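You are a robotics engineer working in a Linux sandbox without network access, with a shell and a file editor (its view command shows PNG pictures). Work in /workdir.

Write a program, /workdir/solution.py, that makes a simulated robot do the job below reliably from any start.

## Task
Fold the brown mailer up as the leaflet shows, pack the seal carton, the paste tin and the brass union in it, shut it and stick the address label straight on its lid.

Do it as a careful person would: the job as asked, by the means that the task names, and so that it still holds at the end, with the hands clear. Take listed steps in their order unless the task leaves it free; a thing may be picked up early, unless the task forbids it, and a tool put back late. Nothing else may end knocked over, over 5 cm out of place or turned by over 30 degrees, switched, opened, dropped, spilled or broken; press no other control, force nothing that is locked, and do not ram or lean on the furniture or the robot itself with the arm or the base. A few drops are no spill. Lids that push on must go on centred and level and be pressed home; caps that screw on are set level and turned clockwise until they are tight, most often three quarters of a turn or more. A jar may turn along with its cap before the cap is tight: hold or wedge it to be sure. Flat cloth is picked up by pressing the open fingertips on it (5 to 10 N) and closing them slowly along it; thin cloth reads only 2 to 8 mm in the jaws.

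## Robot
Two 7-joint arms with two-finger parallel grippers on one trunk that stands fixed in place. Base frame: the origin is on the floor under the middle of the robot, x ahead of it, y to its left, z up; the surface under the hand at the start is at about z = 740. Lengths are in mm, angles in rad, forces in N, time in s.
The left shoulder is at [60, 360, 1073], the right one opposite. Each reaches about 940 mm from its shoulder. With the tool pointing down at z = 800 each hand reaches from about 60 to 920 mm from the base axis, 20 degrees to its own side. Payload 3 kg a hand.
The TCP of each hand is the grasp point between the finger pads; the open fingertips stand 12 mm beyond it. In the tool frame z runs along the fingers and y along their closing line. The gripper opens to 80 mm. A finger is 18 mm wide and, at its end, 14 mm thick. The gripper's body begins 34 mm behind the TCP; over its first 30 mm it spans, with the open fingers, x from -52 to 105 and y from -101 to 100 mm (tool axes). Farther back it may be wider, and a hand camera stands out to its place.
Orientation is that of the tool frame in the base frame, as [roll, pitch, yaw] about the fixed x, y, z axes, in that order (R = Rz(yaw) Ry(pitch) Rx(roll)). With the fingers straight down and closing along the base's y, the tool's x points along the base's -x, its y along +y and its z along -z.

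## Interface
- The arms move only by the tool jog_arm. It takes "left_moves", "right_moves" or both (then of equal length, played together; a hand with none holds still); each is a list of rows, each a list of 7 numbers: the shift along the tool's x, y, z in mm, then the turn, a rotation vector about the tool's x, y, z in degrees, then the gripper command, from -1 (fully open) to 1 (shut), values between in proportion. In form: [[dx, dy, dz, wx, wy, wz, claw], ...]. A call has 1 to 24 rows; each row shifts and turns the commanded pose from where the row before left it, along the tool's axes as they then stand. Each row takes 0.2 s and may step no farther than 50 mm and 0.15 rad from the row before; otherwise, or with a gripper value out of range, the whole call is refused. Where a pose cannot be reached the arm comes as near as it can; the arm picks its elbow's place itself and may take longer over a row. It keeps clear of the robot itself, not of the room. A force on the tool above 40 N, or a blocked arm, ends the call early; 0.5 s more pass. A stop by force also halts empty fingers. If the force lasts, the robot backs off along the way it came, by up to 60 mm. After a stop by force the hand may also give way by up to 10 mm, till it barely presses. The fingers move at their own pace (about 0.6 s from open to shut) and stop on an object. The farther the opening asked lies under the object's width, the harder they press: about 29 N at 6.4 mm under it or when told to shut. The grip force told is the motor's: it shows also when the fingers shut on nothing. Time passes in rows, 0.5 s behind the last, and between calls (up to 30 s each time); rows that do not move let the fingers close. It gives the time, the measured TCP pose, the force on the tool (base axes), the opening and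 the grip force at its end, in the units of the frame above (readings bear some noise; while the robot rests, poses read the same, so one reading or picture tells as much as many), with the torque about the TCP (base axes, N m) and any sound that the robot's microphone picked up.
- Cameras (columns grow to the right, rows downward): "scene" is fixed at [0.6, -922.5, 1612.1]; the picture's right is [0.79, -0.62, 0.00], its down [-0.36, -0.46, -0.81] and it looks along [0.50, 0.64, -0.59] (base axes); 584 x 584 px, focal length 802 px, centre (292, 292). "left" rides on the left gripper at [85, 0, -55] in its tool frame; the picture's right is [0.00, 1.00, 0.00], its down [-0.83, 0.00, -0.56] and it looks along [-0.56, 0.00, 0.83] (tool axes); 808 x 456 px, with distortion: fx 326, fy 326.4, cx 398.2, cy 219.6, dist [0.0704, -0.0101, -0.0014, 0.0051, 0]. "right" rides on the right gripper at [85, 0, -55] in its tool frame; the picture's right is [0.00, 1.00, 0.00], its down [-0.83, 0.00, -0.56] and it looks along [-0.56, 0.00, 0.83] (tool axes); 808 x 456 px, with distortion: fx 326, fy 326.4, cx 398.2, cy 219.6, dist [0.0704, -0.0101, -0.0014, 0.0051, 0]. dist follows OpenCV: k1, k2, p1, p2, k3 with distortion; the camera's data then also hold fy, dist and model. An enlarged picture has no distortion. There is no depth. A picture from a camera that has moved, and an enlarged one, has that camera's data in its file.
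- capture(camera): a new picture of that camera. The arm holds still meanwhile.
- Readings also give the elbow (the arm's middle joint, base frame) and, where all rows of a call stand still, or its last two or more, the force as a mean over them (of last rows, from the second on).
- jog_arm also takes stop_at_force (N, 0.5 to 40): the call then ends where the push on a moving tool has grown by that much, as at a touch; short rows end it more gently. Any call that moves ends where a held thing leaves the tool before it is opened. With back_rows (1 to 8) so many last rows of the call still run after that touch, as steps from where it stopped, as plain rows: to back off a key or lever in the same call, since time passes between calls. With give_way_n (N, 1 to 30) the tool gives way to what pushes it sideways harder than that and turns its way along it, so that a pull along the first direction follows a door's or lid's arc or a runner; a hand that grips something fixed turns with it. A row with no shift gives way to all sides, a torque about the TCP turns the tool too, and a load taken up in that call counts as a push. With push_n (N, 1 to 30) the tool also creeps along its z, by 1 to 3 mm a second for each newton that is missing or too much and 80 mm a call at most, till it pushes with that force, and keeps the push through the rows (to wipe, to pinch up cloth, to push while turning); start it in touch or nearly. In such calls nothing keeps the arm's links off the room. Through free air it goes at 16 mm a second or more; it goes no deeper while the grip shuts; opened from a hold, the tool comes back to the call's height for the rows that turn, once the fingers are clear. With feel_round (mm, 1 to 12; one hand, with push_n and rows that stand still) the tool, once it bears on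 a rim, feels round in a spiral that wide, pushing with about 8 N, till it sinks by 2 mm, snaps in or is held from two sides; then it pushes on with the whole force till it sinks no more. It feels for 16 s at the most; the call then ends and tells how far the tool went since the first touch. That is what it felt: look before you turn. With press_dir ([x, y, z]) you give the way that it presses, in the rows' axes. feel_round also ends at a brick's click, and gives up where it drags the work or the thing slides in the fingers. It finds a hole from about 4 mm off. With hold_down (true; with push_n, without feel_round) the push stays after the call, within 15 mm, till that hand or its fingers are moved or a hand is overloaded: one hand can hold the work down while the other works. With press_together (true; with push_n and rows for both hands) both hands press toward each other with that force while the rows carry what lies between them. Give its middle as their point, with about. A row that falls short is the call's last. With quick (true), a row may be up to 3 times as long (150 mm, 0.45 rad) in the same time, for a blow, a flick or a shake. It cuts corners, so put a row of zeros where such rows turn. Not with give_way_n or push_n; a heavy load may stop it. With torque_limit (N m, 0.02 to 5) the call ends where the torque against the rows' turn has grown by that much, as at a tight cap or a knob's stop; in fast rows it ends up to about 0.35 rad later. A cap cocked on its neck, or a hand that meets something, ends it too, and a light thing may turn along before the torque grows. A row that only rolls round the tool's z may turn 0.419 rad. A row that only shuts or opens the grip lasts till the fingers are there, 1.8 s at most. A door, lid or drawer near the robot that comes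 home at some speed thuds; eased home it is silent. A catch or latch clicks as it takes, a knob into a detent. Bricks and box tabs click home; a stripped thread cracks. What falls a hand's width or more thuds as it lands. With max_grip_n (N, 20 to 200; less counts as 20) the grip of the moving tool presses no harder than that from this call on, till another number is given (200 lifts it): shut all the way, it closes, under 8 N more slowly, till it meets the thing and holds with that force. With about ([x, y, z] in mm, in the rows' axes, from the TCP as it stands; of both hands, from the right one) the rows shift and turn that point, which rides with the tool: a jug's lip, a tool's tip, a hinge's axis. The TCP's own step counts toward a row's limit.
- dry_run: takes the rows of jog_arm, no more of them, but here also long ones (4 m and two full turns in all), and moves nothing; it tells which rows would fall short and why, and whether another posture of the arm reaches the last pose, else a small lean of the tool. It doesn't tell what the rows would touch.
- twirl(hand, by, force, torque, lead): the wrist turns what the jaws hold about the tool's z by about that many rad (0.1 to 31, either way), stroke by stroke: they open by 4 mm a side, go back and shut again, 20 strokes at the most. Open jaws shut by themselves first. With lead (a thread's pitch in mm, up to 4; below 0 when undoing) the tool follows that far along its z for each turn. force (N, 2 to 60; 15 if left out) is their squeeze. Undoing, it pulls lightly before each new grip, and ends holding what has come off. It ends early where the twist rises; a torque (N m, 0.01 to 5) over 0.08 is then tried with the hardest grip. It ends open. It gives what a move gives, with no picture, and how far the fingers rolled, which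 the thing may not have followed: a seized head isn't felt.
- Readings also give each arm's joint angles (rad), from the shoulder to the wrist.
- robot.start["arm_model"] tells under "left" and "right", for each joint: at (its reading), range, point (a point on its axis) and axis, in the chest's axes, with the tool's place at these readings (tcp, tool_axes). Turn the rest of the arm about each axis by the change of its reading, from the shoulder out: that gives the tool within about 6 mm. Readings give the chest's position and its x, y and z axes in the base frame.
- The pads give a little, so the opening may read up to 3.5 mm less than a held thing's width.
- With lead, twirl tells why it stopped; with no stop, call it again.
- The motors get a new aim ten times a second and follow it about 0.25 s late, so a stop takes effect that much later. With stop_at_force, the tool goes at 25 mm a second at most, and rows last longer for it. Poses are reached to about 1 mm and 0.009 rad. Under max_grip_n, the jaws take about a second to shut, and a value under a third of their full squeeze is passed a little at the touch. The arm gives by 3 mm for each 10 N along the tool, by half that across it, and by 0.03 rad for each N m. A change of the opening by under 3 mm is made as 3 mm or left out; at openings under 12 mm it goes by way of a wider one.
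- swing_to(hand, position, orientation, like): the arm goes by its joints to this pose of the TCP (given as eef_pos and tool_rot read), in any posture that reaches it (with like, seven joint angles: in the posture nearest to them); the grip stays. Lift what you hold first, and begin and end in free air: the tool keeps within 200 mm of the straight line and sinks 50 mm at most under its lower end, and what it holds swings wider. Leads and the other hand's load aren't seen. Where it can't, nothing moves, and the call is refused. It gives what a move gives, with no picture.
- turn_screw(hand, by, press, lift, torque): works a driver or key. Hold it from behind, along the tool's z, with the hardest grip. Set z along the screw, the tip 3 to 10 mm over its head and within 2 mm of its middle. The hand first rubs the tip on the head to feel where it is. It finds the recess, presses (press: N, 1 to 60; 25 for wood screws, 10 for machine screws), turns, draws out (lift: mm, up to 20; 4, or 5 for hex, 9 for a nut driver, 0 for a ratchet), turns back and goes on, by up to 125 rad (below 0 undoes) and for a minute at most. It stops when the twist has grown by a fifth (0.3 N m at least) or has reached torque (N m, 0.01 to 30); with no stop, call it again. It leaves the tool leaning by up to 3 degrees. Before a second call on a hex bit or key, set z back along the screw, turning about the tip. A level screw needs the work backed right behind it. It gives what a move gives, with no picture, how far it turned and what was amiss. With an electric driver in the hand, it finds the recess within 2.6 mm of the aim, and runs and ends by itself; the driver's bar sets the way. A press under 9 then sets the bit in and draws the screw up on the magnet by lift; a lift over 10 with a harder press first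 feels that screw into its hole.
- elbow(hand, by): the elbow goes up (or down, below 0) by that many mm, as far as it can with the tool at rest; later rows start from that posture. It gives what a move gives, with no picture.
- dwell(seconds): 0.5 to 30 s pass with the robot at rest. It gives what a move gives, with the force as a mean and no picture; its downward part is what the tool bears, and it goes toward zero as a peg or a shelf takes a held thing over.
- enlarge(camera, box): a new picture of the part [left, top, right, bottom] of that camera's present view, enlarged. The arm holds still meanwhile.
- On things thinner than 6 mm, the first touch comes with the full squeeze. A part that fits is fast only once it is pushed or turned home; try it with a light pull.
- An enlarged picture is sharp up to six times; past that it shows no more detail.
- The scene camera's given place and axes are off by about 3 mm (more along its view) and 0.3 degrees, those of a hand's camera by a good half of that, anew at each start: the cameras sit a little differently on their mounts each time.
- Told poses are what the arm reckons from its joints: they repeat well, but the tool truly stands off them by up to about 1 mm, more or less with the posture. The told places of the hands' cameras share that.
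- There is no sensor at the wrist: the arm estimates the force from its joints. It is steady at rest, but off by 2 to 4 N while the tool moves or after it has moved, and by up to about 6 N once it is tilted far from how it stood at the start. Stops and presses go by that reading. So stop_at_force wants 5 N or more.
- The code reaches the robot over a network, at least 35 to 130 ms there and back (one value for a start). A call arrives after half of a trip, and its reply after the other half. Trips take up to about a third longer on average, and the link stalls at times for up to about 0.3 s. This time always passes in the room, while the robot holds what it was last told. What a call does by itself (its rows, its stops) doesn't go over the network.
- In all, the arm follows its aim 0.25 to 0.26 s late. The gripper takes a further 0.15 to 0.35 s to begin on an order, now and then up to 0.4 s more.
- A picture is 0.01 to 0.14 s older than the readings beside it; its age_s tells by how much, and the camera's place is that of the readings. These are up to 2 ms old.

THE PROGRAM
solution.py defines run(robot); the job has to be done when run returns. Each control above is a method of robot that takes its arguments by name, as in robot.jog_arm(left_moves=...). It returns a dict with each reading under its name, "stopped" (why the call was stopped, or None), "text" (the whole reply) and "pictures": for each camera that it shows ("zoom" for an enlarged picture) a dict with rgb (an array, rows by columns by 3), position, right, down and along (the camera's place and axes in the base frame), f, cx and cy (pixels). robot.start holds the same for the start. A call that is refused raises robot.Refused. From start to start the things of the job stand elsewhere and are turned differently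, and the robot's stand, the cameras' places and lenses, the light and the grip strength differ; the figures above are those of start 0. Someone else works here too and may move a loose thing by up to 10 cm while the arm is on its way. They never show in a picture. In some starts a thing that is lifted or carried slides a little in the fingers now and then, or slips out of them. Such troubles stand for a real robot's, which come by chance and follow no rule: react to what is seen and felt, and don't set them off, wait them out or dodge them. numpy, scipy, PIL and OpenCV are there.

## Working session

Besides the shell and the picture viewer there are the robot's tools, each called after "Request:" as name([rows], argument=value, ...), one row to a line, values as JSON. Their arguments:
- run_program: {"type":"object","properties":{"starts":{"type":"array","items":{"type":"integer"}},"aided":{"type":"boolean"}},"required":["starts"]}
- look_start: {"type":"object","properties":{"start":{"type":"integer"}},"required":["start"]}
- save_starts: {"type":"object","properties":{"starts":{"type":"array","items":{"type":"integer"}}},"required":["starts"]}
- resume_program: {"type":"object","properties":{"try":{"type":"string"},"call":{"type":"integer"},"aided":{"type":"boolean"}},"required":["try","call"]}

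Start 0 reads:
time: 0.0
left_eef_pos: [603.0, 295.3, 1055.8]
left_tool_rot: [3.14, 0.002, 3.136]
left_wrist_force: [0.0, 0.0, 0.0]
left_ft_torque: [0.0, 0.0, 0.0]
left_opening: 80.0
left_grasp_force: 0.1
left_joint angles: [0.045, 0.012, 0.075, 2.094, -0.003, 1.033, 0.115]
left_elbow: [146.0, 349.9, 1388.0]
right_eef_pos: [611.4, -212.4, 980.3]
right_tool_rot: [3.141, 0.0, 3.14]
right_wrist_force: [0.0, 0.0, 0.0]
right_ft_torque: [0.0, 0.0, 0.0]
right_opening: 80.0
right_grasp_force: 0.0
right_joint angles: [0.188, 0.173, 0.077, 2.094, -0.016, 0.876, 0.274]
right_elbow: [192.1, -329.0, 1370.0]
chest position: [-0.0, 0.1, 1073.0]
chest axes: [[1.0, -0.0002, 0.0], [0.0002, 1.0, 0.0], [0.0, 0.0, 1.0]]
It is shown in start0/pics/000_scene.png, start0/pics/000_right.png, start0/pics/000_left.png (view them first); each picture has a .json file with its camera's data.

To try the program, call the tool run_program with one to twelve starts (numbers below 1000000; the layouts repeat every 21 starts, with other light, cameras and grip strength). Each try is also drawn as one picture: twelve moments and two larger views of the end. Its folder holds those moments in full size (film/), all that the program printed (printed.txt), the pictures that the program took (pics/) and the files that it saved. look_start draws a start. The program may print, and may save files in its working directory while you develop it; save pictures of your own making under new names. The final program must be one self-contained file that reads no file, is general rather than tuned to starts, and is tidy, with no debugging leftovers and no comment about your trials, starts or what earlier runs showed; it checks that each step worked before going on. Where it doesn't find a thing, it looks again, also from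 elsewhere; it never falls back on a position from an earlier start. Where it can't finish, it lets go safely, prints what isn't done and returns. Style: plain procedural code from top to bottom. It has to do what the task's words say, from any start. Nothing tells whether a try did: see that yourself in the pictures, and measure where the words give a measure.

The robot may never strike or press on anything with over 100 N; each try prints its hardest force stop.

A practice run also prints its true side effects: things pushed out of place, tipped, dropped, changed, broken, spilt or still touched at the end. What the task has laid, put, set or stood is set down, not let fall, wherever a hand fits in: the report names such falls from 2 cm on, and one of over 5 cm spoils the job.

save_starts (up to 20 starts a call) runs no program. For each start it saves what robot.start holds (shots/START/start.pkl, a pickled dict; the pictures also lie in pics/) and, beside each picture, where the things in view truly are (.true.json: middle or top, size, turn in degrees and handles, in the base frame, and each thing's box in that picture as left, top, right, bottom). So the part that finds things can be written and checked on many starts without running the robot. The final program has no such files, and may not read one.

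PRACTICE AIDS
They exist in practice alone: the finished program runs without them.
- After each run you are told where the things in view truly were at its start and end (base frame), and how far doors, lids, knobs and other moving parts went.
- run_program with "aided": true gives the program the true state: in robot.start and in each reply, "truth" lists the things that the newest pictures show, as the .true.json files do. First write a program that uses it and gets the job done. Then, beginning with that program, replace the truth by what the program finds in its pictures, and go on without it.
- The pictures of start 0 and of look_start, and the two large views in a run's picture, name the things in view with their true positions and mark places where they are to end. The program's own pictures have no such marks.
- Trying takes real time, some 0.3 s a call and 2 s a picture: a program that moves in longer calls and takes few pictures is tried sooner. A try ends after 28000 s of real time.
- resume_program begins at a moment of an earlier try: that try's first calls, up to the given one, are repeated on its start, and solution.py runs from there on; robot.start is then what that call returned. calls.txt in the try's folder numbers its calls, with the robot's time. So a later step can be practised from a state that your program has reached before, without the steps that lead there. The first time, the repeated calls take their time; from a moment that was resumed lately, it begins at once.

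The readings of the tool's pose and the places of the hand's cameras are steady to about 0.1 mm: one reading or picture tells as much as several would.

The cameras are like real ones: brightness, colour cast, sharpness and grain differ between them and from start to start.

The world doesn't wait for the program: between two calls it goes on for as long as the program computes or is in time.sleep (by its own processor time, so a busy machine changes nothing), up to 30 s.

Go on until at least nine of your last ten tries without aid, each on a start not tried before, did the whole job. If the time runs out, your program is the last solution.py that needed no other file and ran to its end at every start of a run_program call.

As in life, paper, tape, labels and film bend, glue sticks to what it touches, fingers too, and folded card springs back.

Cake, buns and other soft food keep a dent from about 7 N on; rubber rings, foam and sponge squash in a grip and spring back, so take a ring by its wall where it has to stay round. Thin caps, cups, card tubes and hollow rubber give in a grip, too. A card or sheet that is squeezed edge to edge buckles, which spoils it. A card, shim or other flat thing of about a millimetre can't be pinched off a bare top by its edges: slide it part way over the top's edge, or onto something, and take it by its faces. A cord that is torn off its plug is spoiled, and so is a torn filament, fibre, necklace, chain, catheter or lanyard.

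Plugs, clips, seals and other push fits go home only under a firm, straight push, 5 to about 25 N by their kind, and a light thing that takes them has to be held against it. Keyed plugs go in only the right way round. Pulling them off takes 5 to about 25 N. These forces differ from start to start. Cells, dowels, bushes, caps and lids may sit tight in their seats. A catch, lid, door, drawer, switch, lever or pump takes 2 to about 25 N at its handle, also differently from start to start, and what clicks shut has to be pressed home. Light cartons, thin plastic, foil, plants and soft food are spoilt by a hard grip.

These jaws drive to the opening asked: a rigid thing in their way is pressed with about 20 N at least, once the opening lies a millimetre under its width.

```bash
cd /workdir; ls -laR . | head -50; cat start0/pics/*.json; nproc; free -g; python3 -c "import cv2, scipy, numpy; print(cv2.__version__, scipy.__version__, numpy.__version__)"
```

```text
.:
total 16
drwxr-xr-x  4 agent agent 4096 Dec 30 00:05 .
drwxr-xr-x 22 root  root  4096 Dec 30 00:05 ..
drwxr-xr-x  2 agent agent 4096 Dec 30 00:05 pics
drwxr-xr-x  3 agent agent 4096 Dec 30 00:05 start0

./pics:
total 8
drwxr-xr-x 2 agent agent 4096 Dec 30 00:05 .
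drwxr-xr-x 4 agent agent 4096 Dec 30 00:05 ..

./start0:
total 12
drwxr-xr-x 3 agent agent 4096 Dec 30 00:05 .
drwxr-xr-x 4 agent agent 4096 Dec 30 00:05 ..
drwxr-xr-x 2 agent agent 4096 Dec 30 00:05 pics

./start0/pics:
total 1504
drwxr-xr-x 2 agent agent   4096 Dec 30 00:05 .
drwxr-xr-x 3 agent agent   4096 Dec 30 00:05 ..
-rw-r--r-- 1 agent agent    273 Jan  1  1970 000_left.json
-rw-r--r-- 1 agent agent 490401 Jan  1  1970 000_left.png
-rw-r--r-- 1 agent agent    273 Jan  1  1970 000_right.json
-rw-r--r-- 1 agent agent 486554 Jan  1  1970 000_right.png
-rw-r--r-- 1 agent agent    193 Jan  1  1970 000_scene.json
-rw-r--r-- 1 agent agent 539980 Jan  1  1970 000_scene.png
{"position": [518.6, 295.3, 1111.3], "right": [0.0076, 1.0, 0.0023], "down": [0.8264, -0.0076, 0.5631], "along": [0.5631, -0.0023, -0.8264], "f": 326.0, "cx": 398.2, "cy": 219.6, "fy": 326.4, "dist": [0.0704, -0.0101, -0.0014, 0.0051, 0], "model": "radial", "age_s": 0.072}{"position": [525.9, -211.8, 1035.6], "right": [0.0027, 1.0, 0.001], "down": [0.8276, -0.0027, 0.5612], "along": [0.5612, -0.0007, -0.8276], "f": 326.0, "cx": 398.2, "cy": 219.6, "fy": 326.4, "dist": [0.0704, -0.0101, -0.0014, 0.0051, 0], "model": "radial", "age_s": 0.084}{"position": [0.6, -922.5, 1612.1], "right": [0.786, -0.6182, 0.0], "down": [-0.3617, -0.4599, -0.811], "along": [0.5013, 0.6374, -0.5851], "f": 802.3, "cx": 292.0, "cy": 292.0, "age_s": 0.071}2
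               total        used        free      shared  buff/cache   available
Mem:               3           0           3           0           0           3
Swap:              0           0           0
4.12.0 1.16.1 2.3.5
```

View /workdir/start0/pics/000_scene.png

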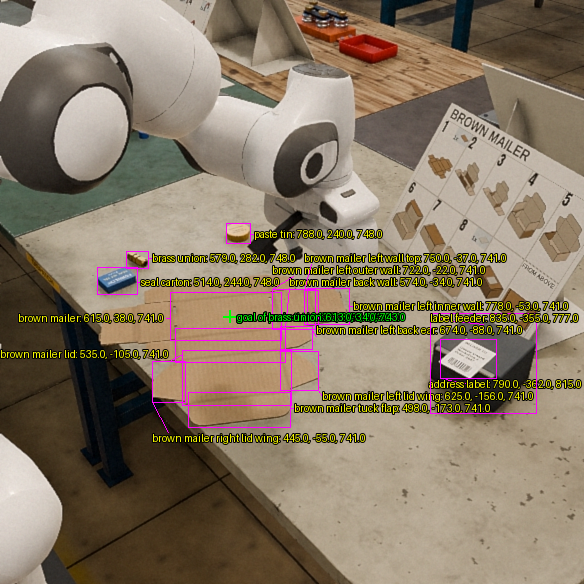

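View /workdir/start0/pics/000_right.png

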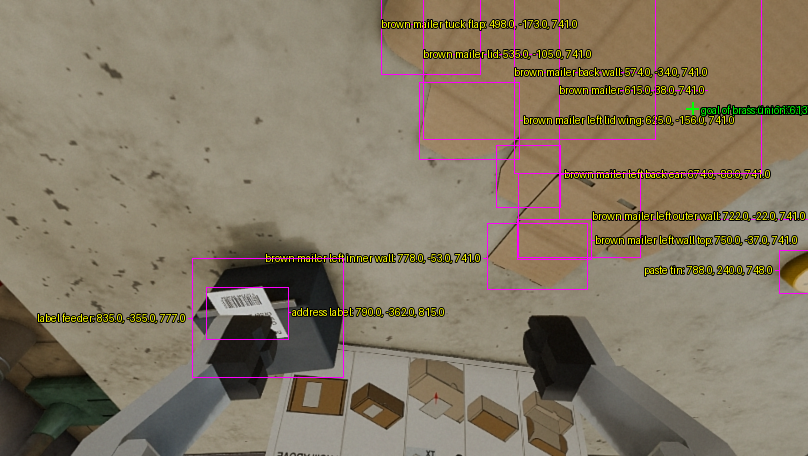

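View /workdir/start0/pics/000_left.png

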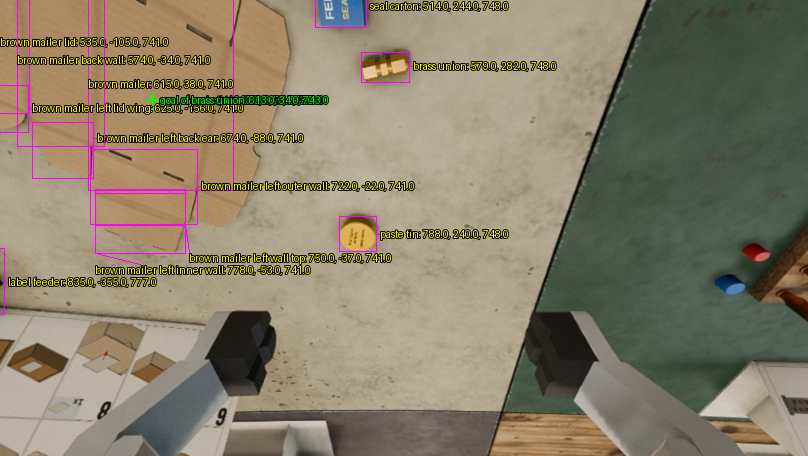

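Request:
save_starts(starts=[0,1,2,3,4,5,6,7,8,9,10,11,12,13,14,15,16,17,18,19])

```text
shots/0: start.pkl, pics/000_scene.true.json, pics/000_right.true.json, pics/000_left.true.json
shots/1: start.pkl, pics/000_scene.true.json, pics/000_right.true.json, pics/000_left.true.json
shots/2: start.pkl, pics/000_scene.true.json, pics/000_right.true.json, pics/000_left.true.json
shots/3: start.pkl, pics/000_scene.true.json, pics/000_right.true.json, pics/000_left.true.json
shots/4: start.pkl, pics/000_scene.true.json, pics/000_right.true.json, pics/000_left.true.json
shots/5: start.pkl, pics/000_scene.true.json, pics/000_right.true.json, pics/000_left.true.json
shots/6: start.pkl, pics/000_scene.true.json, pics/000_right.true.json, pics/000_left.true.json
shots/7: start.pkl, pics/000_scene.true.json, pics/000_right.true.json, pics/000_left.true.json
shots/8: start.pkl, pics/000_scene.true.json, pics/000_right.true.json, pics/000_left.true.json
shots/9: start.pkl, pics/000_scene.true.json, pics/000_right.true.json, pics/000_left.true.json
shots/10: start.pkl, pics/000_scene.true.json, pics/000_right.true.json, pics/000_left.true.json
shots/11: start.pkl, pics/000_scene.true.json, pics/000_right.true.json, pics/000_left.true.json
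shots/12: start.pkl, pics/000_scene.true.json, pics/000_right.true.json, pics/000_left.true.json
shots/13: start.pkl, pics/000_scene.true.json, pics/000_right.true.json, pics/000_left.true.json
shots/14: start.pkl, pics/000_scene.true.json, pics/000_right.true.json, pics/000_left.true.json
shots/15: start.pkl, pics/000_scene.true.json, pics/000_right.true.json, pics/000_left.true.json
shots/16: start.pkl, pics/000_scene.true.json, pics/000_right.true.json, pics/000_left.true.json
shots/17: start.pkl, pics/000_scene.true.json, pics/000_right.true.json, pics/000_left.true.json
shots/18: start.pkl, pics/000_scene.true.json, pics/000_right.true.json, pics/000_left.true.json
shots/19: start.pkl, pics/000_scene.true.json, pics/000_right.true.json, pics/000_left.true.json
```

Request:
save_starts(starts=[20,21,22,23])

```text
shots/20: start.pkl, pics/000_scene.true.json, pics/000_right.true.json, pics/000_left.true.json
shots/21: start.pkl, pics/000_scene.true.json, pics/000_right.true.json, pics/000_left.true.json
shots/22: start.pkl, pics/000_scene.true.json, pics/000_right.true.json, pics/000_left.true.json
shots/23: start.pkl, pics/000_scene.true.json, pics/000_right.true.json, pics/000_left.true.json
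```

```bash
cd /workdir; ls -R shots/0; cat shots/0/pics/000_scene.true.json; echo; python3 -c "
import pickle
s=pickle.load(open('shots/0/start.pkl','rb'))
for k,v in s.items():
    if k=='pictures':
        for c,p in v.items(): print(c,{a:(b if a!='rgb' else b.shape) for a,b in p.items()})
    else: print(k,':',v)
"
```

```text
shots/0:
pics
start.pkl

shots/0/pics:
000_left.json
000_left.png
000_left.true.json
000_right.json
000_right.png
000_right.true.json
000_scene.json
000_scene.png
000_scene.true.json
{"time_s": 0.0, "things": [{"name": "brown mailer", "centre": [615.0, 38.0, 741.0], "size": [186.0, 107.0, 3.0], "yaw": 151.0, "tilt": 0, "foot_top_z": [740.0, 743.0], "box": [170, 292, 281, 340]}, {"name": "seal carton", "centre": [514.0, 244.0, 748.0], "size": [60.0, 40.0, 17.0], "yaw": -179.0, "tilt": 0, "foot_top_z": [740.0, 757.0], "box": [97, 267, 137, 294]}, {"name": "brown mailer inside", "top": [613.0, 34.0, 743.0], "size": [142.0, 80.0], "yaw": 151.0}, {"name": "paste tin", "centre": [788.0, 240.0, 748.0], "size": [49.0, 49.0, 17.0], "yaw": -9.0, "tilt": 0, "foot_top_z": [740.0, 757.0], "box": [226, 223, 250, 243]}, {"name": "brass union", "centre": [579.0, 282.0, 748.0], "size": [46.0, 20.0, 17.0], "yaw": -79.0, "tilt": 0, "foot_top_z": [740.0, 757.0], "box": [126, 251, 148, 268]}, {"name": "address label", "centre": [790.0, -362.0, 815.0], "size": [54.0, 74.0, 0.0], "yaw": -81.0, "tilt": 0, "foot_top_z": [815.0, 816.0], "box": [440, 339, 496, 378]}, {"name": "brown mailer left lid wing", "centre": [625.0, -156.0, 741.0], "handles": [[637.0, -175.0, 741.0]], "moves": "turns", "axis": [-0.49, -0.87, 0.0], "pivot": [608.0, -143.0, 741.0], "now": 0.0, "shut_open": [90.0, 0.0], "box": [280, 351, 318, 390]}, {"name": "brown mailer tuck flap", "centre": [498.0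, -173.0, 741.0], "handles": [[489.0, -188.0, 741.0]], "moves": "turns", "axis": [-0.87, 0.49, 0.0], "pivot": [510.0, -150.0, 741.0], "now": -0.0, "shut_open": [90.0, 0.0], "box": [188, 392, 290, 427]}, {"name": "brown mailer lid", "centre": [535.0, -105.0, 741.0], "moves": "turns", "axis": [-0.87, 0.49, 0.0], "pivot": [560.0, -60.0, 741.0], "now": -0.0, "shut_open": [90.0, 0.0], "box": [182, 350, 291, 405]}, {"name": "brown mailer left back ear", "centre": [674.0, -88.0, 741.0], "handles": [[692.0, -94.0, 741.0]], "moves": "turns", "axis": [-0.49, -0.87, 0.0], "pivot": [653.0, -79.0, 741.0], "now": 0.0, "shut_open": [90.0, 0.0], "box": [280, 326, 312, 349]}, {"name": "brown mailer back wall", "centre": [574.0, -34.0, 741.0], "moves": "turns", "axis": [-0.87, 0.49, 0.0], "pivot": [589.0, -9.0, 741.0], "now": -0.0, "shut_open": [90.0, 0.0], "box": [175, 328, 285, 362]}, {"name": "brown mailer left outer wall", "centre": [722.0, -22.0, 741.0], "moves": "turns", "axis": [-0.49, -0.87, 0.0], "pivot": [696.0, -8.0, 741.0], "now": -0.0, "shut_open": [90.0, 0.0], "box": [272, 289, 315, 329]}, {"name": "brown mailer left wall top", "centre": [750.0, -37.0, 741.0], "moves": "turns", "axis": [-0.49, -0.87, 0.0], "pivot": [747.0, -36.0, 741.0], "now": 0.0, "shut_open": [90.0, 0.0], "box": [304, 290, 318, 324]}, {"name": "brown mailer right lid wing", "centre": [445.0, -55.0, 741.0], "handles": [[422.0, -55.0, 741.0]], "moves": "turns", "axis": [0.49, 0.87, 0.0], "pivot": [464.0, -64.0, 741.0], "now": 0.0, "shut_open": [90.0, 0.0], "box": [152, 361, 185, 402]}, {"name": "brown mailer left inner wall", "centre": [778.0, -53.0, 741.0], "handles": [[796.0, -63.0, 741.0]], "moves": "turns", "axis": [-0.49, -0.87, 0.0], "pivot": [753.0, -39.0, 741.0], "now": 0.0, "shut_open": [90.0, 0.0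], "box": [307, 288, 349, 324]}, {"name": "label feeder", "centre": [835.0, -355.0, 777.0], "size": [120.0, 118.0, 75.0], "yaw": -81.0, "tilt": 0, "foot_top_z": [740.0, 815.0], "box": [430, 313, 536, 413]}]}
stopped : None
text : time: 0.0
left_eef_pos: [603.0, 295.3, 1055.8]
left_tool_rot: [3.14, 0.002, 3.136]
left_wrist_force: [0.0, 0.0, 0.0]
left_ft_torque: [0.0, 0.0, 0.0]
left_opening: 80.0
left_grasp_force: 0.1
left_joint angles: [0.045, 0.012, 0.075, 2.094, -0.003, 1.033, 0.115]
left_elbow: [146.0, 349.9, 1388.0]
right_eef_pos: [611.4, -212.4, 980.3]
right_tool_rot: [3.141, 0.0, 3.14]
right_wrist_force: [0.0, 0.0, 0.0]
right_ft_torque: [0.0, 0.0, 0.0]
right_opening: 80.0
right_grasp_force: 0.0
right_joint angles: [0.188, 0.173, 0.077, 2.094, -0.016, 0.876, 0.274]
right_elbow: [192.1, -329.0, 1370.0]
chest position: [-0.0, 0.1, 1073.0]
chest axes: [[1.0, -0.0002, 0.0], [0.0002, 1.0, 0.0], [0.0, 0.0, 1.0]]
time : 0.0
left_eef_pos : [603.0, 295.3, 1055.8]
left_tool_rot : [3.14, 0.002, 3.136]
left_wrist_force : [0.0, 0.0, 0.0]
left_ft_torque : [0.0, 0.0, 0.0]
left_opening : 80.0
left_grasp_force : 0.1
left_joint angles : [0.045, 0.012, 0.075, 2.094, -0.003, 1.033, 0.115]
left_elbow : [146.0, 349.9, 1388.0]
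right_eef_pos : [611.4, -212.4, 980.3]
right_tool_rot : [3.141, 0.0, 3.14]
right_wrist_force : [0.0, 0.0, 0.0]
right_ft_torque : [0.0, 0.0, 0.0]
right_opening : 80.0
right_grasp_force : 0.0
right_joint angles : [0.188, 0.173, 0.077, 2.094, -0.016, 0.876, 0.274]
right_elbow : [192.1, -329.0, 1370.0]
chest position : [-0.0, 0.1, 1073.0]
chest axes : [[1.0, -0.0002, 0.0], [0.0002, 1.0, 0.0], [0.0, 0.0, 1.0]]
scene {'position': array([ 6.0000e-01, -9.2250e+02,  1.6121e+03]), 'right': array([ 0.786 , -0.6182,  0.    ]), 'down': array([-0.3617, -0.4599, -0.811 ]), 'along': array([ 0.5013,  0.6374, -0.5851]), 'f': 802.3, 'cx': 292.0, 'cy': 292.0, 'age_s': 0.071, 'rgb': (584, 584, 3)}
right {'position': array([ 525.9, -211.8, 1035.6]), 'right': array([0.0027, 1.    , 0.001 ]), 'down': array([ 0.8276, -0.0027,  0.5612]), 'along': array([ 5.612e-01, -7.000e-04, -8.276e-01]), 'f': 326.0, 'cx': 398.2, 'cy': 219.6, 'fy': 326.4, 'dist': array([ 0.0704, -0.0101, -0.0014,  0.0051,  0.    ]), 'model': 'radial', 'age_s': 0.084, 'rgb': (456, 808, 3)}
left {'position': array([ 518.6,  295.3, 1111.3]), 'right': array([0.0076, 1.    , 0.0023]), 'down': array([ 0.8264, -0.0076,  0.5631]), 'along': array([ 0.5631, -0.0023, -0.8264]), 'f': 326.0, 'cx': 398.2, 'cy': 219.6, 'fy': 326.4, 'dist': array([ 0.0704, -0.0101, -0.0014,  0.0051,  0.    ]), 'model': 'radial', 'age_s': 0.072, 'rgb': (456, 808, 3)}
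arm_model : {'left': {'at': [0.04468, 0.01187, 0.07418, 2.09527, -0.00314, 1.03289, 0.11484], 'range': [[-2.86234, 2.86234], [-1.72788, 1.72788], [-2.86234, 2.86234], [0.10472, 3.03687], [-2.86234, 2.86234], [-0.57596, 3.12414], [-3.64774, 2.07694]], 'point': [[60.0, 360.0, 0.0], [60.0, 360.0, 0.0], [63.7, 359.8, 316.0], [145.6, 350.1, 315.0], [515.3, 305.8, 189.7], [515.3, 305.8, 189.7], [602.8, 295.4, 82.9]], 'axis': [[0.0, 0.0, -1.0], [0.0447, 0.999, 0.0], [-0.0118, 0.0005, -0.9999], [0.1186, 0.9929, -0.0009], [-0.8535, 0.1024, 0.5109], [0.1202, 0.9928, 0.0018], [-0.0018, -0.0016, 1.0]], 'slides': [False, False, False, False, False, False, False], 'tcp': [603.0, 295.6, -17.1], 'tool_axes': [[-1.0, 0.0056, -0.0018], [0.0056, 1.0, 0.0016], [0.0018, 0.0016, -1.0]]}, 'right': {'at': [0.18797, 0.17209, 0.0761, 2.09509, -0.01641, 0.87546, 0.27419], 'range': [[-2.86234, 2.86234], [-1.72788, 1.72788], [-2.86234, 2.86234], [0.10472, 3.03687], [-2.86234, 2.86234], [-0.57596, 3.12414], [-3.64774, 2.07694]], 'point': [[60.0, -360.0, 0.0], [60.0, -360.0, 0.0], [113.2, -349.9, 311.3], [191.6, -328.6, 297.2], [526.6, -235.9, 114.4], [526.6, -235.9, 114.4], [611.3, -212.1, 7.3]], 'axis': [[0.0, 0.0, 1.0], [-0.1869, 0.9824, 0.0], [0.1683, 0.032, 0.9852], [-0.2599, 0.9655, 0.013], [0.7389, 0.2076, -0.6411], [-0.2701, 0.9628, 0.0004], [-0.0006, 0.0003, -1.0]], 'slides': [False, False, False, False, False, False, False], 'tcp': [611.3, -212.1, -92.7], 'tool_axes': [[-1.0, 0.0007, 0.0006], [0.0007, 1.0, 0.0003], [-0.0006, 0.0003, -1.0]]}}
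```

```bash
cd /workdir; mkdir -p tmp; python3 -c "
import json,glob
for s in range(24):
    T={}
    for c in ['scene','left','right']:
        for t in json.load(open(f'shots/{s}/pics/000_{c}.true.json'))['things']: T.setdefault(t['name'],t)
    print('--',s)
    for n,t in T.items():
        if 'size' in t: print('  ',n,t.get('centre',t.get('top')),t['size'],t['yaw'])
"
python3 -c "
import cv2,numpy as np
ims=[cv2.imread(f'shots/{s}/pics/000_scene.png') for s in range(24)]
print([i.shape for i in ims])
for k in range(4):
    a=[cv2.resize(i,(584,584)) for i in ims[6*k:6*k+6]]
    cv2.imwrite(f'tmp/sc{k}.png',np.vstack([np.hstack(a[:3]),np.hstack(a[3:])]))
"
```

```text
-- 0
   brown mailer [615.0, 38.0, 741.0] [186.0, 107.0, 3.0] 151.0
   seal carton [514.0, 244.0, 748.0] [60.0, 40.0, 17.0] -179.0
   brown mailer inside [613.0, 34.0, 743.0] [142.0, 80.0] 151.0
   paste tin [788.0, 240.0, 748.0] [49.0, 49.0, 17.0] -9.0
   brass union [579.0, 282.0, 748.0] [46.0, 20.0, 17.0] -79.0
   address label [790.0, -362.0, 815.0] [54.0, 74.0, 0.0] -81.0
   label feeder [835.0, -355.0, 777.0] [120.0, 118.0, 75.0] -81.0
-- 1
   brown mailer [624.0, -5.0, 741.0] [186.0, 107.0, 3.0] 130.0
   seal carton [830.0, 342.0, 748.0] [60.0, 40.0, 17.0] -101.0
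   brown mailer inside [621.0, -8.0, 743.0] [142.0, 80.0] 130.0
   paste tin [818.0, 235.0, 748.0] [49.0, 49.0, 17.0] 87.0
   brass union [522.0, 363.0, 748.0] [46.0, 20.0, 17.0] 30.0
   address label [656.0, -317.0, 815.0] [54.0, 74.0, 0.0] -103.0
-- 2
   brown mailer [644.0, -85.0, 741.0] [186.0, 107.0, 3.0] 10.0
   seal carton [621.0, 336.0, 748.0] [60.0, 40.0, 17.0] 55.0
   brown mailer inside [643.0, -81.0, 743.0] [142.0, 80.0] 10.0
   paste tin [796.0, 202.0, 748.0] [49.0, 49.0, 17.0] 48.0
   brass union [553.0, 252.0, 748.0] [46.0, 20.0, 17.0] 114.0
   address label [634.0, -366.0, 815.0] [54.0, 74.0, 0.0] -63.0
   label feeder [675.0, -345.0, 777.0] [120.0, 118.0, 75.0] -63.0
-- 3
   brown mailer [544.0, 76.0, 741.0] [186.0, 107.0, 3.0] -105.0
   seal carton [654.0, 337.0, 748.0] [60.0, 40.0, 17.0] -101.0
   brown mailer inside [548.0, 75.0, 743.0] [142.0, 80.0] -105.0
   paste tin [854.0, 174.0, 748.0] [49.0, 49.0, 17.0] -145.0
   brass union [805.0, 246.0, 748.0] [46.0, 20.0, 17.0] 155.0
   address label [738.0, -307.0, 815.0] [54.0, 74.0, 0.0] -84.0
-- 4
   brown mailer [558.0, -22.0, 741.0] [186.0, 107.0, 3.0] -59.0
   seal carton [591.0, 224.0, 748.0] [60.0, 40.0, 17.0] -173.0
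   brown mailer inside [562.0, -20.0, 743.0] [142.0, 80.0] -59.0
   paste tin [848.0, 158.0, 748.0] [49.0, 49.0, 17.0] 78.0
   brass union [697.0, 221.0, 748.0] [46.0, 20.0, 17.0] 59.0
   address label [741.0, -365.0, 815.0] [54.0, 74.0, 0.0] -54.0
-- 5
   brown mailer [568.0, 37.0, 741.0] [186.0, 107.0, 3.0] -88.0
   seal carton [861.0, 227.0, 748.0] [60.0, 40.0, 17.0] 61.0
   brown mailer inside [572.0, 37.0, 743.0] [142.0, 80.0] -88.0
   paste tin [662.0, 410.0, 748.0] [49.0, 49.0, 17.0] -124.0
   brass union [528.0, 280.0, 748.0] [46.0, 20.0, 17.0] 19.0
   address label [795.0, -230.0, 815.0] [54.0, 74.0, 0.0] -116.0
   label feeder [836.0, -250.0, 777.0] [120.0, 118.0, 75.0] -116.0
-- 6
   brown mailer [571.0, 86.0, 741.0] [186.0, 107.0, 3.0] 153.0
   seal carton [722.0, 277.0, 748.0] [60.0, 40.0, 17.0] 9.0
   brown mailer inside [569.0, 83.0, 743.0] [142.0, 80.0] 153.0
   paste tin [542.0, 326.0, 748.0] [49.0, 49.0, 17.0] -125.0
   brass union [726.0, 365.0, 748.0] [46.0, 20.0, 17.0] -136.0
   address label [741.0, -244.0, 815.0] [54.0, 74.0, 0.0] -89.0
-- 7
   brown mailer [628.0, 177.0, 741.0] [186.0, 107.0, 3.0] -85.0
   seal carton [867.0, 460.0, 748.0] [60.0, 40.0, 17.0] -19.0
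   brown mailer inside [632.0, 177.0, 743.0] [142.0, 80.0] -85.0
   paste tin [779.0, 384.0, 748.0] [49.0, 49.0, 17.0] -100.0
   brass union [673.0, 457.0, 748.0] [46.0, 20.0, 17.0] -19.0
   address label [736.0, -248.0, 815.0] [54.0, 74.0, 0.0] -106.0
   label feeder [780.0, -261.0, 777.0] [120.0, 118.0, 75.0] -106.0
-- 8
   brown mailer [638.0, -94.0, 741.0] [186.0, 107.0, 3.0] -121.0
   seal carton [700.0, 271.0, 748.0] [60.0, 40.0, 17.0] 43.0
   brown mailer inside [641.0, -96.0, 743.0] [142.0, 80.0] -121.0
   paste tin [815.0, 213.0, 748.0] [49.0, 49.0, 17.0] -7.0
   brass union [708.0, 135.0, 748.0] [46.0, 20.0, 17.0] -10.0
   address label [595.0, -380.0, 815.0] [54.0, 74.0, 0.0] -71.0
   label feeder [639.0, -365.0, 777.0] [120.0, 118.0, 75.0] -71.0
-- 9
   brown mailer [595.0, 60.0, 741.0] [186.0, 107.0, 3.0] 150.0
   seal carton [759.0, 226.0, 748.0] [60.0, 40.0, 17.0] 19.0
   brown mailer inside [593.0, 57.0, 743.0] [142.0, 80.0] 150.0
   paste tin [865.0, 26.0, 748.0] [49.0, 49.0, 17.0] 10.0
   brass union [829.0, 189.0, 748.0] [46.0, 20.0, 17.0] -86.0
   address label [689.0, -318.0, 815.0] [54.0, 74.0, 0.0] -56.0
-- 10
   brown mailer [561.0, 15.0, 741.0] [186.0, 107.0, 3.0] -114.0
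   seal carton [654.0, 296.0, 748.0] [60.0, 40.0, 17.0] 70.0
   brown mailer inside [565.0, 13.0, 743.0] [142.0, 80.0] -114.0
   paste tin [814.0, 349.0, 748.0] [49.0, 49.0, 17.0] -37.0
   brass union [809.0, 215.0, 748.0] [46.0, 20.0, 17.0] -70.0
   address label [630.0, -331.0, 815.0] [54.0, 74.0, 0.0] -109.0
-- 11
   brown mailer [538.0, 94.0, 741.0] [186.0, 107.0, 3.0] -86.0
   seal carton [580.0, 430.0, 748.0] [60.0, 40.0, 17.0] -68.0
   brown mailer inside [542.0, 95.0, 743.0] [142.0, 80.0] -86.0
   paste tin [858.0, 345.0, 748.0] [49.0, 49.0, 17.0] 110.0
   brass union [614.0, 277.0, 748.0] [46.0, 20.0, 17.0] -109.0
   address label [760.0, -157.0, 815.0] [54.0, 74.0, 0.0] -71.0
-- 12
   brown mailer [631.0, -132.0, 741.0] [186.0, 107.0, 3.0] 96.0
   seal carton [495.0, 158.0, 748.0] [60.0, 40.0, 17.0] 77.0
   brown mailer inside [627.0, -133.0, 743.0] [142.0, 80.0] 96.0
   paste tin [661.0, 274.0, 748.0] [49.0, 49.0, 17.0] -25.0
   brass union [754.0, 260.0, 748.0] [46.0, 20.0, 17.0] -170.0
   address label [735.0, -439.0, 815.0] [54.0, 74.0, 0.0] -68.0
-- 13
   brown mailer [652.0, 29.0, 741.0] [186.0, 107.0, 3.0] 91.0
   seal carton [810.0, 275.0, 748.0] [60.0, 40.0, 17.0] -60.0
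   brown mailer inside [648.0, 29.0, 743.0] [142.0, 80.0] 91.0
   paste tin [509.0, 318.0, 748.0] [49.0, 49.0, 17.0] 117.0
   brass union [890.0, 224.0, 748.0] [46.0, 20.0, 17.0] -159.0
   address label [566.0, -267.0, 815.0] [54.0, 74.0, 0.0] -85.0
   label feeder [612.0, -263.0, 777.0] [120.0, 118.0, 75.0] -85.0
-- 14
   brown mailer [542.0, -2.0, 741.0] [186.0, 107.0, 3.0] -94.0
   seal carton [866.0, 254.0, 748.0] [60.0, 40.0, 17.0] -20.0
   brown mailer inside [546.0, -2.0, 743.0] [142.0, 80.0] -94.0
   paste tin [820.0, 133.0, 748.0] [49.0, 49.0, 17.0] -14.0
   brass union [622.0, 185.0, 748.0] [46.0, 20.0, 17.0] -97.0
   address label [736.0, -372.0, 815.0] [54.0, 74.0, 0.0] -71.0
-- 15
   brown mailer [652.0, -99.0, 741.0] [186.0, 107.0, 3.0] -1.0
   seal carton [858.0, 158.0, 748.0] [60.0, 40.0, 17.0] 73.0
   brown mailer inside [652.0, -95.0, 743.0] [142.0, 80.0] -1.0
   paste tin [510.0, 237.0, 748.0] [49.0, 49.0, 17.0] 138.0
   brass union [712.0, 218.0, 748.0] [46.0, 20.0, 17.0] 166.0
   address label [592.0, -377.0, 815.0] [54.0, 74.0, 0.0] -62.0
   label feeder [632.0, -355.0, 777.0] [120.0, 118.0, 75.0] -62.0
-- 16
   brown mailer [594.0, -58.0, 741.0] [186.0, 107.0, 3.0] 79.0
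   seal carton [735.0, 274.0, 748.0] [60.0, 40.0, 17.0] -177.0
   brown mailer inside [590.0, -57.0, 743.0] [142.0, 80.0] 79.0
   paste tin [915.0, 228.0, 748.0] [49.0, 49.0, 17.0] -104.0
   brass union [623.0, 350.0, 748.0] [46.0, 20.0, 17.0] 54.0
   address label [636.0, -330.0, 815.0] [54.0, 74.0, 0.0] -114.0
   label feeder [678.0, -349.0, 777.0] [120.0, 118.0, 75.0] -114.0
-- 17
   brown mailer [591.0, 129.0, 741.0] [186.0, 107.0, 3.0] -108.0
   seal carton [753.0, 340.0, 748.0] [60.0, 40.0, 17.0] 112.0
   brown mailer inside [595.0, 128.0, 743.0] [142.0, 80.0] -108.0
   paste tin [834.0, 309.0, 748.0] [49.0, 49.0, 17.0] -58.0
   brass union [673.0, 473.0, 748.0] [46.0, 20.0, 17.0] 173.0
   address label [809.0, -101.0, 815.0] [54.0, 74.0, 0.0] -84.0
-- 18
   brown mailer [580.0, -98.0, 741.0] [186.0, 107.0, 3.0] -85.0
   seal carton [827.0, 259.0, 748.0] [60.0, 40.0, 17.0] 171.0
   brown mailer inside [584.0, -97.0, 743.0] [142.0, 80.0] -85.0
   paste tin [876.0, 86.0, 748.0] [49.0, 49.0, 17.0] -126.0
   brass union [797.0, 135.0, 748.0] [46.0, 20.0, 17.0] -3.0
   address label [776.0, -385.0, 815.0] [54.0, 74.0, 0.0] -104.0
   label feeder [820.0, -396.0, 777.0] [120.0, 118.0, 75.0] -104.0
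-- 19
   brown mailer [598.0, -63.0, 741.0] [186.0, 107.0, 3.0] -81.0
   seal carton [650.0, 234.0, 748.0] [60.0, 40.0, 17.0] -175.0
   brown mailer inside [602.0, -62.0, 743.0] [142.0, 80.0] -81.0
   paste tin [785.0, 165.0, 748.0] [49.0, 49.0, 17.0] 140.0
   brass union [723.0, 255.0, 748.0] [46.0, 20.0, 17.0] -55.0
   address label [727.0, -305.0, 815.0] [54.0, 74.0, 0.0] -92.0
-- 20
   brown mailer [628.0, 85.0, 741.0] [186.0, 107.0, 3.0] 152.0
   seal carton [824.0, 215.0, 748.0] [60.0, 40.0, 17.0] 177.0
   brown mailer inside [626.0, 82.0, 743.0] [142.0, 80.0] 152.0
   paste tin [721.0, 334.0, 748.0] [49.0, 49.0, 17.0] -74.0
   brass union [708.0, 478.0, 748.0] [46.0, 20.0, 17.0] 25.0
   address label [604.0, -299.0, 815.0] [54.0, 74.0, 0.0] -69.0
   label feeder [647.0, -282.0, 777.0] [120.0, 118.0, 75.0] -69.0
-- 21
   brown mailer [615.0, 38.0, 741.0] [186.0, 107.0, 3.0] 151.0
   seal carton [514.0, 244.0, 748.0] [60.0, 40.0, 17.0] -179.0
   brown mailer inside [613.0, 34.0, 743.0] [142.0, 80.0] 151.0
   paste tin [788.0, 240.0, 748.0] [49.0, 49.0, 17.0] -9.0
   brass union [579.0, 282.0, 748.0] [46.0, 20.0, 17.0] -79.0
   address label [790.0, -362.0, 815.0] [54.0, 74.0, 0.0] -81.0
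-- 22
   brown mailer [624.0, -5.0, 741.0] [186.0, 107.0, 3.0] 130.0
   seal carton [830.0, 342.0, 748.0] [60.0, 40.0, 17.0] -101.0
   brown mailer inside [621.0, -8.0, 743.0] [142.0, 80.0] 130.0
   paste tin [818.0, 235.0, 748.0] [49.0, 49.0, 17.0] 87.0
   brass union [522.0, 363.0, 748.0] [46.0, 20.0, 17.0] 30.0
   address label [656.0, -317.0, 815.0] [54.0, 74.0, 0.0] -103.0
   label feeder [701.0, -327.0, 777.0] [120.0, 118.0, 75.0] -103.0
-- 23
   brown mailer [644.0, -85.0, 741.0] [186.0, 107.0, 3.0] 10.0
   seal carton [621.0, 336.0, 748.0] [60.0, 40.0, 17.0] 55.0
   brown mailer inside [644.0, -81.0, 743.0] [142.0, 80.0] 10.0
   paste tin [796.0, 202.0, 748.0] [49.0, 49.0, 17.0] 48.0
   brass union [552.0, 252.0, 748.0] [46.0, 20.0, 17.0] 114.0
   address label [634.0, -366.0, 815.0] [54.0, 74.0, 0.0] -63.0
   label feeder [675.0, -345.0, 777.0] [120.0, 118.0, 75.0] -63.0
[(584, 584, 3), (584, 584, 3), (584, 584, 3), (584, 584, 3), (584, 584, 3), (584, 584, 3), (584, 584, 3), (584, 584, 3), (584, 584, 3), (584, 584, 3), (584, 584, 3), (584, 584, 3), (584, 584, 3), (584, 584, 3), (584, 584, 3), (584, 584, 3), (584, 584, 3), (584, 584, 3), (584, 584, 3), (584, 584, 3), (584, 584, 3), (584, 584, 3), (584, 584, 3), (584, 584, 3)]
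```

View /workdir/tmp/sc0.png

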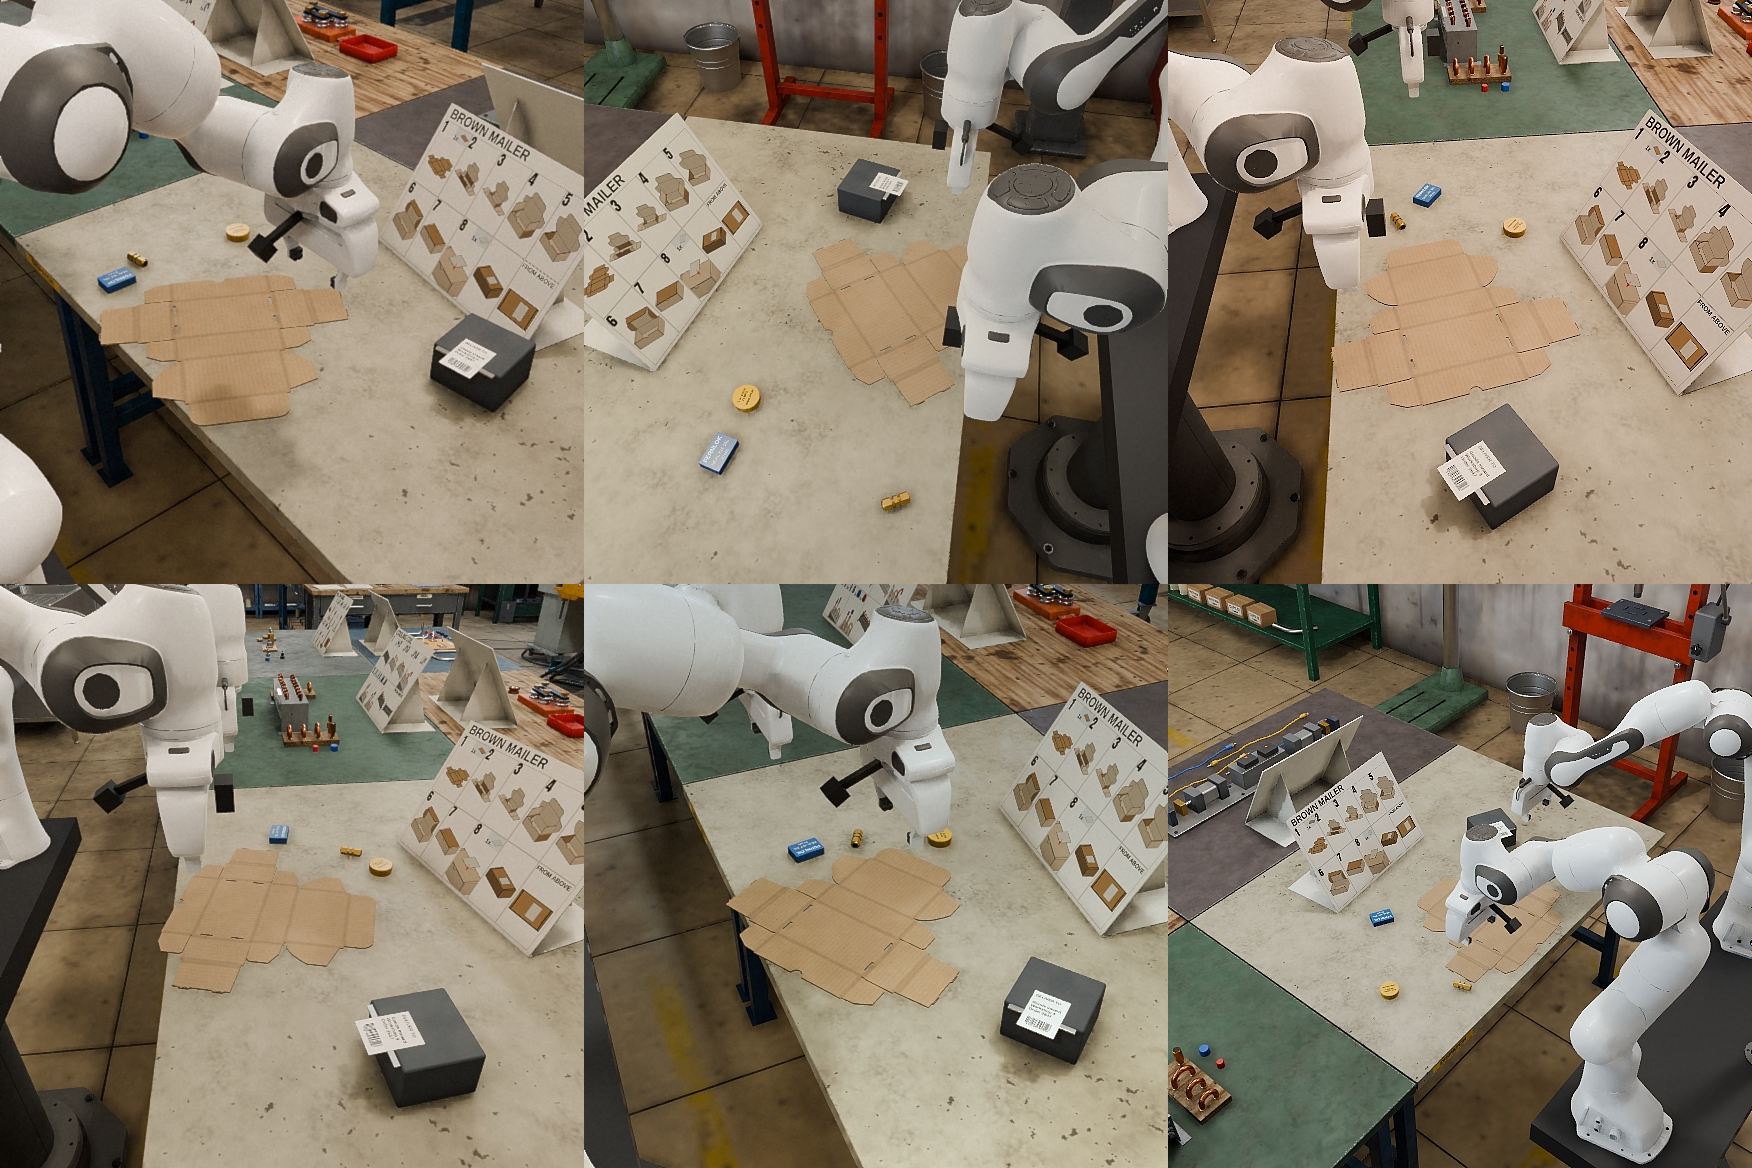

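View /workdir/tmp/sc1.png

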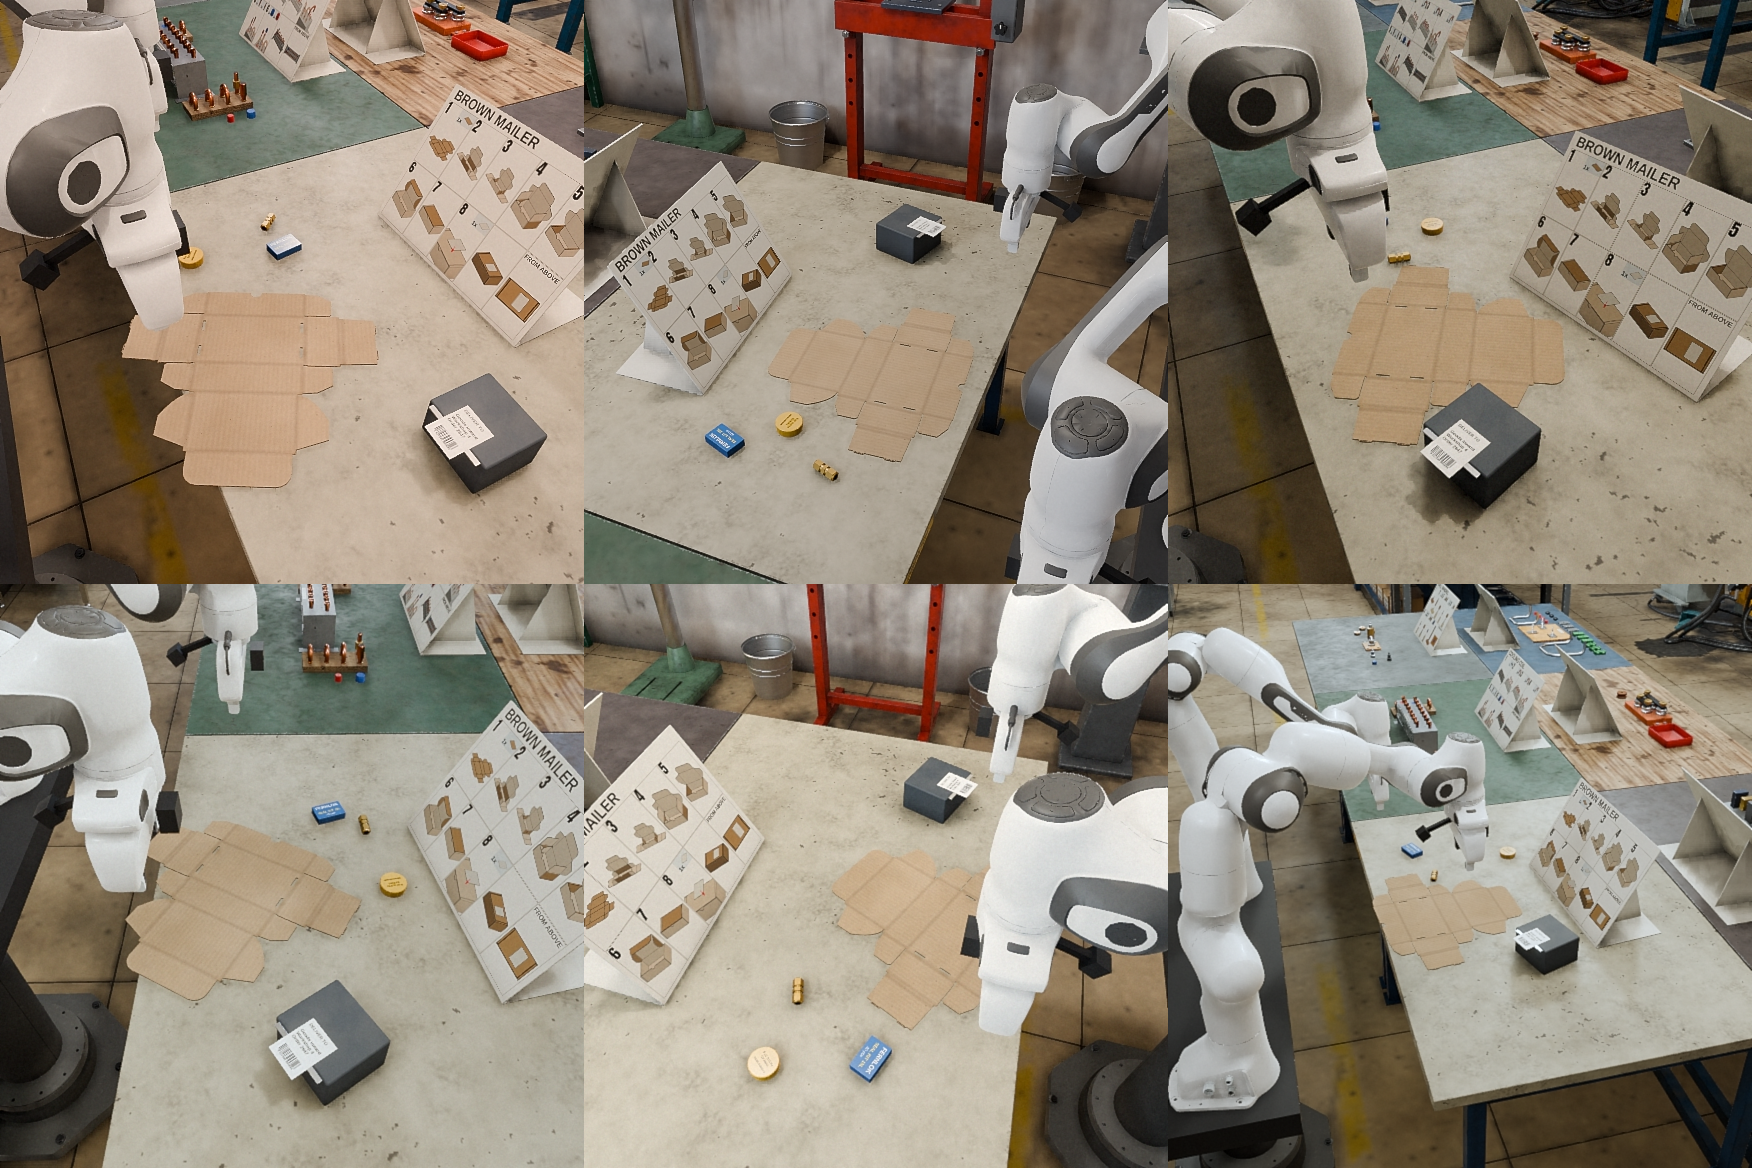

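```bash
cd /workdir; cat > solution.py <<'EOF'
import numpy as np, time
def run(robot):
    print(robot.start['text'])
    for box in ([410,90,584,264],[410,200,584,374],[400,130,500,230],[400,200,500,300],[480,180,584,284],[450,250,550,350],[480,290,584,394]):
        r=robot.enlarge(camera='scene',box=box)
        print(r['text'], {k:(v if k!='rgb' else v.shape) for k,v in r['pictures']['zoom'].items()})
    r=robot.jog_arm(right_moves=[[0,0,-10,0,0,0,-1]])
    print(r.keys(), r['text'], r['pictures'].keys())
    print(r.get('truth'))
    r=robot.dry_run(right_moves=[[0,0,-1000,0,0,0,-1]])
    print(r)
    r=robot.capture(camera='left')
    print(r.keys(), r['text'], r['pictures'].keys())
    print(r.get('truth'))
EOF
```

```text
(no output)
```

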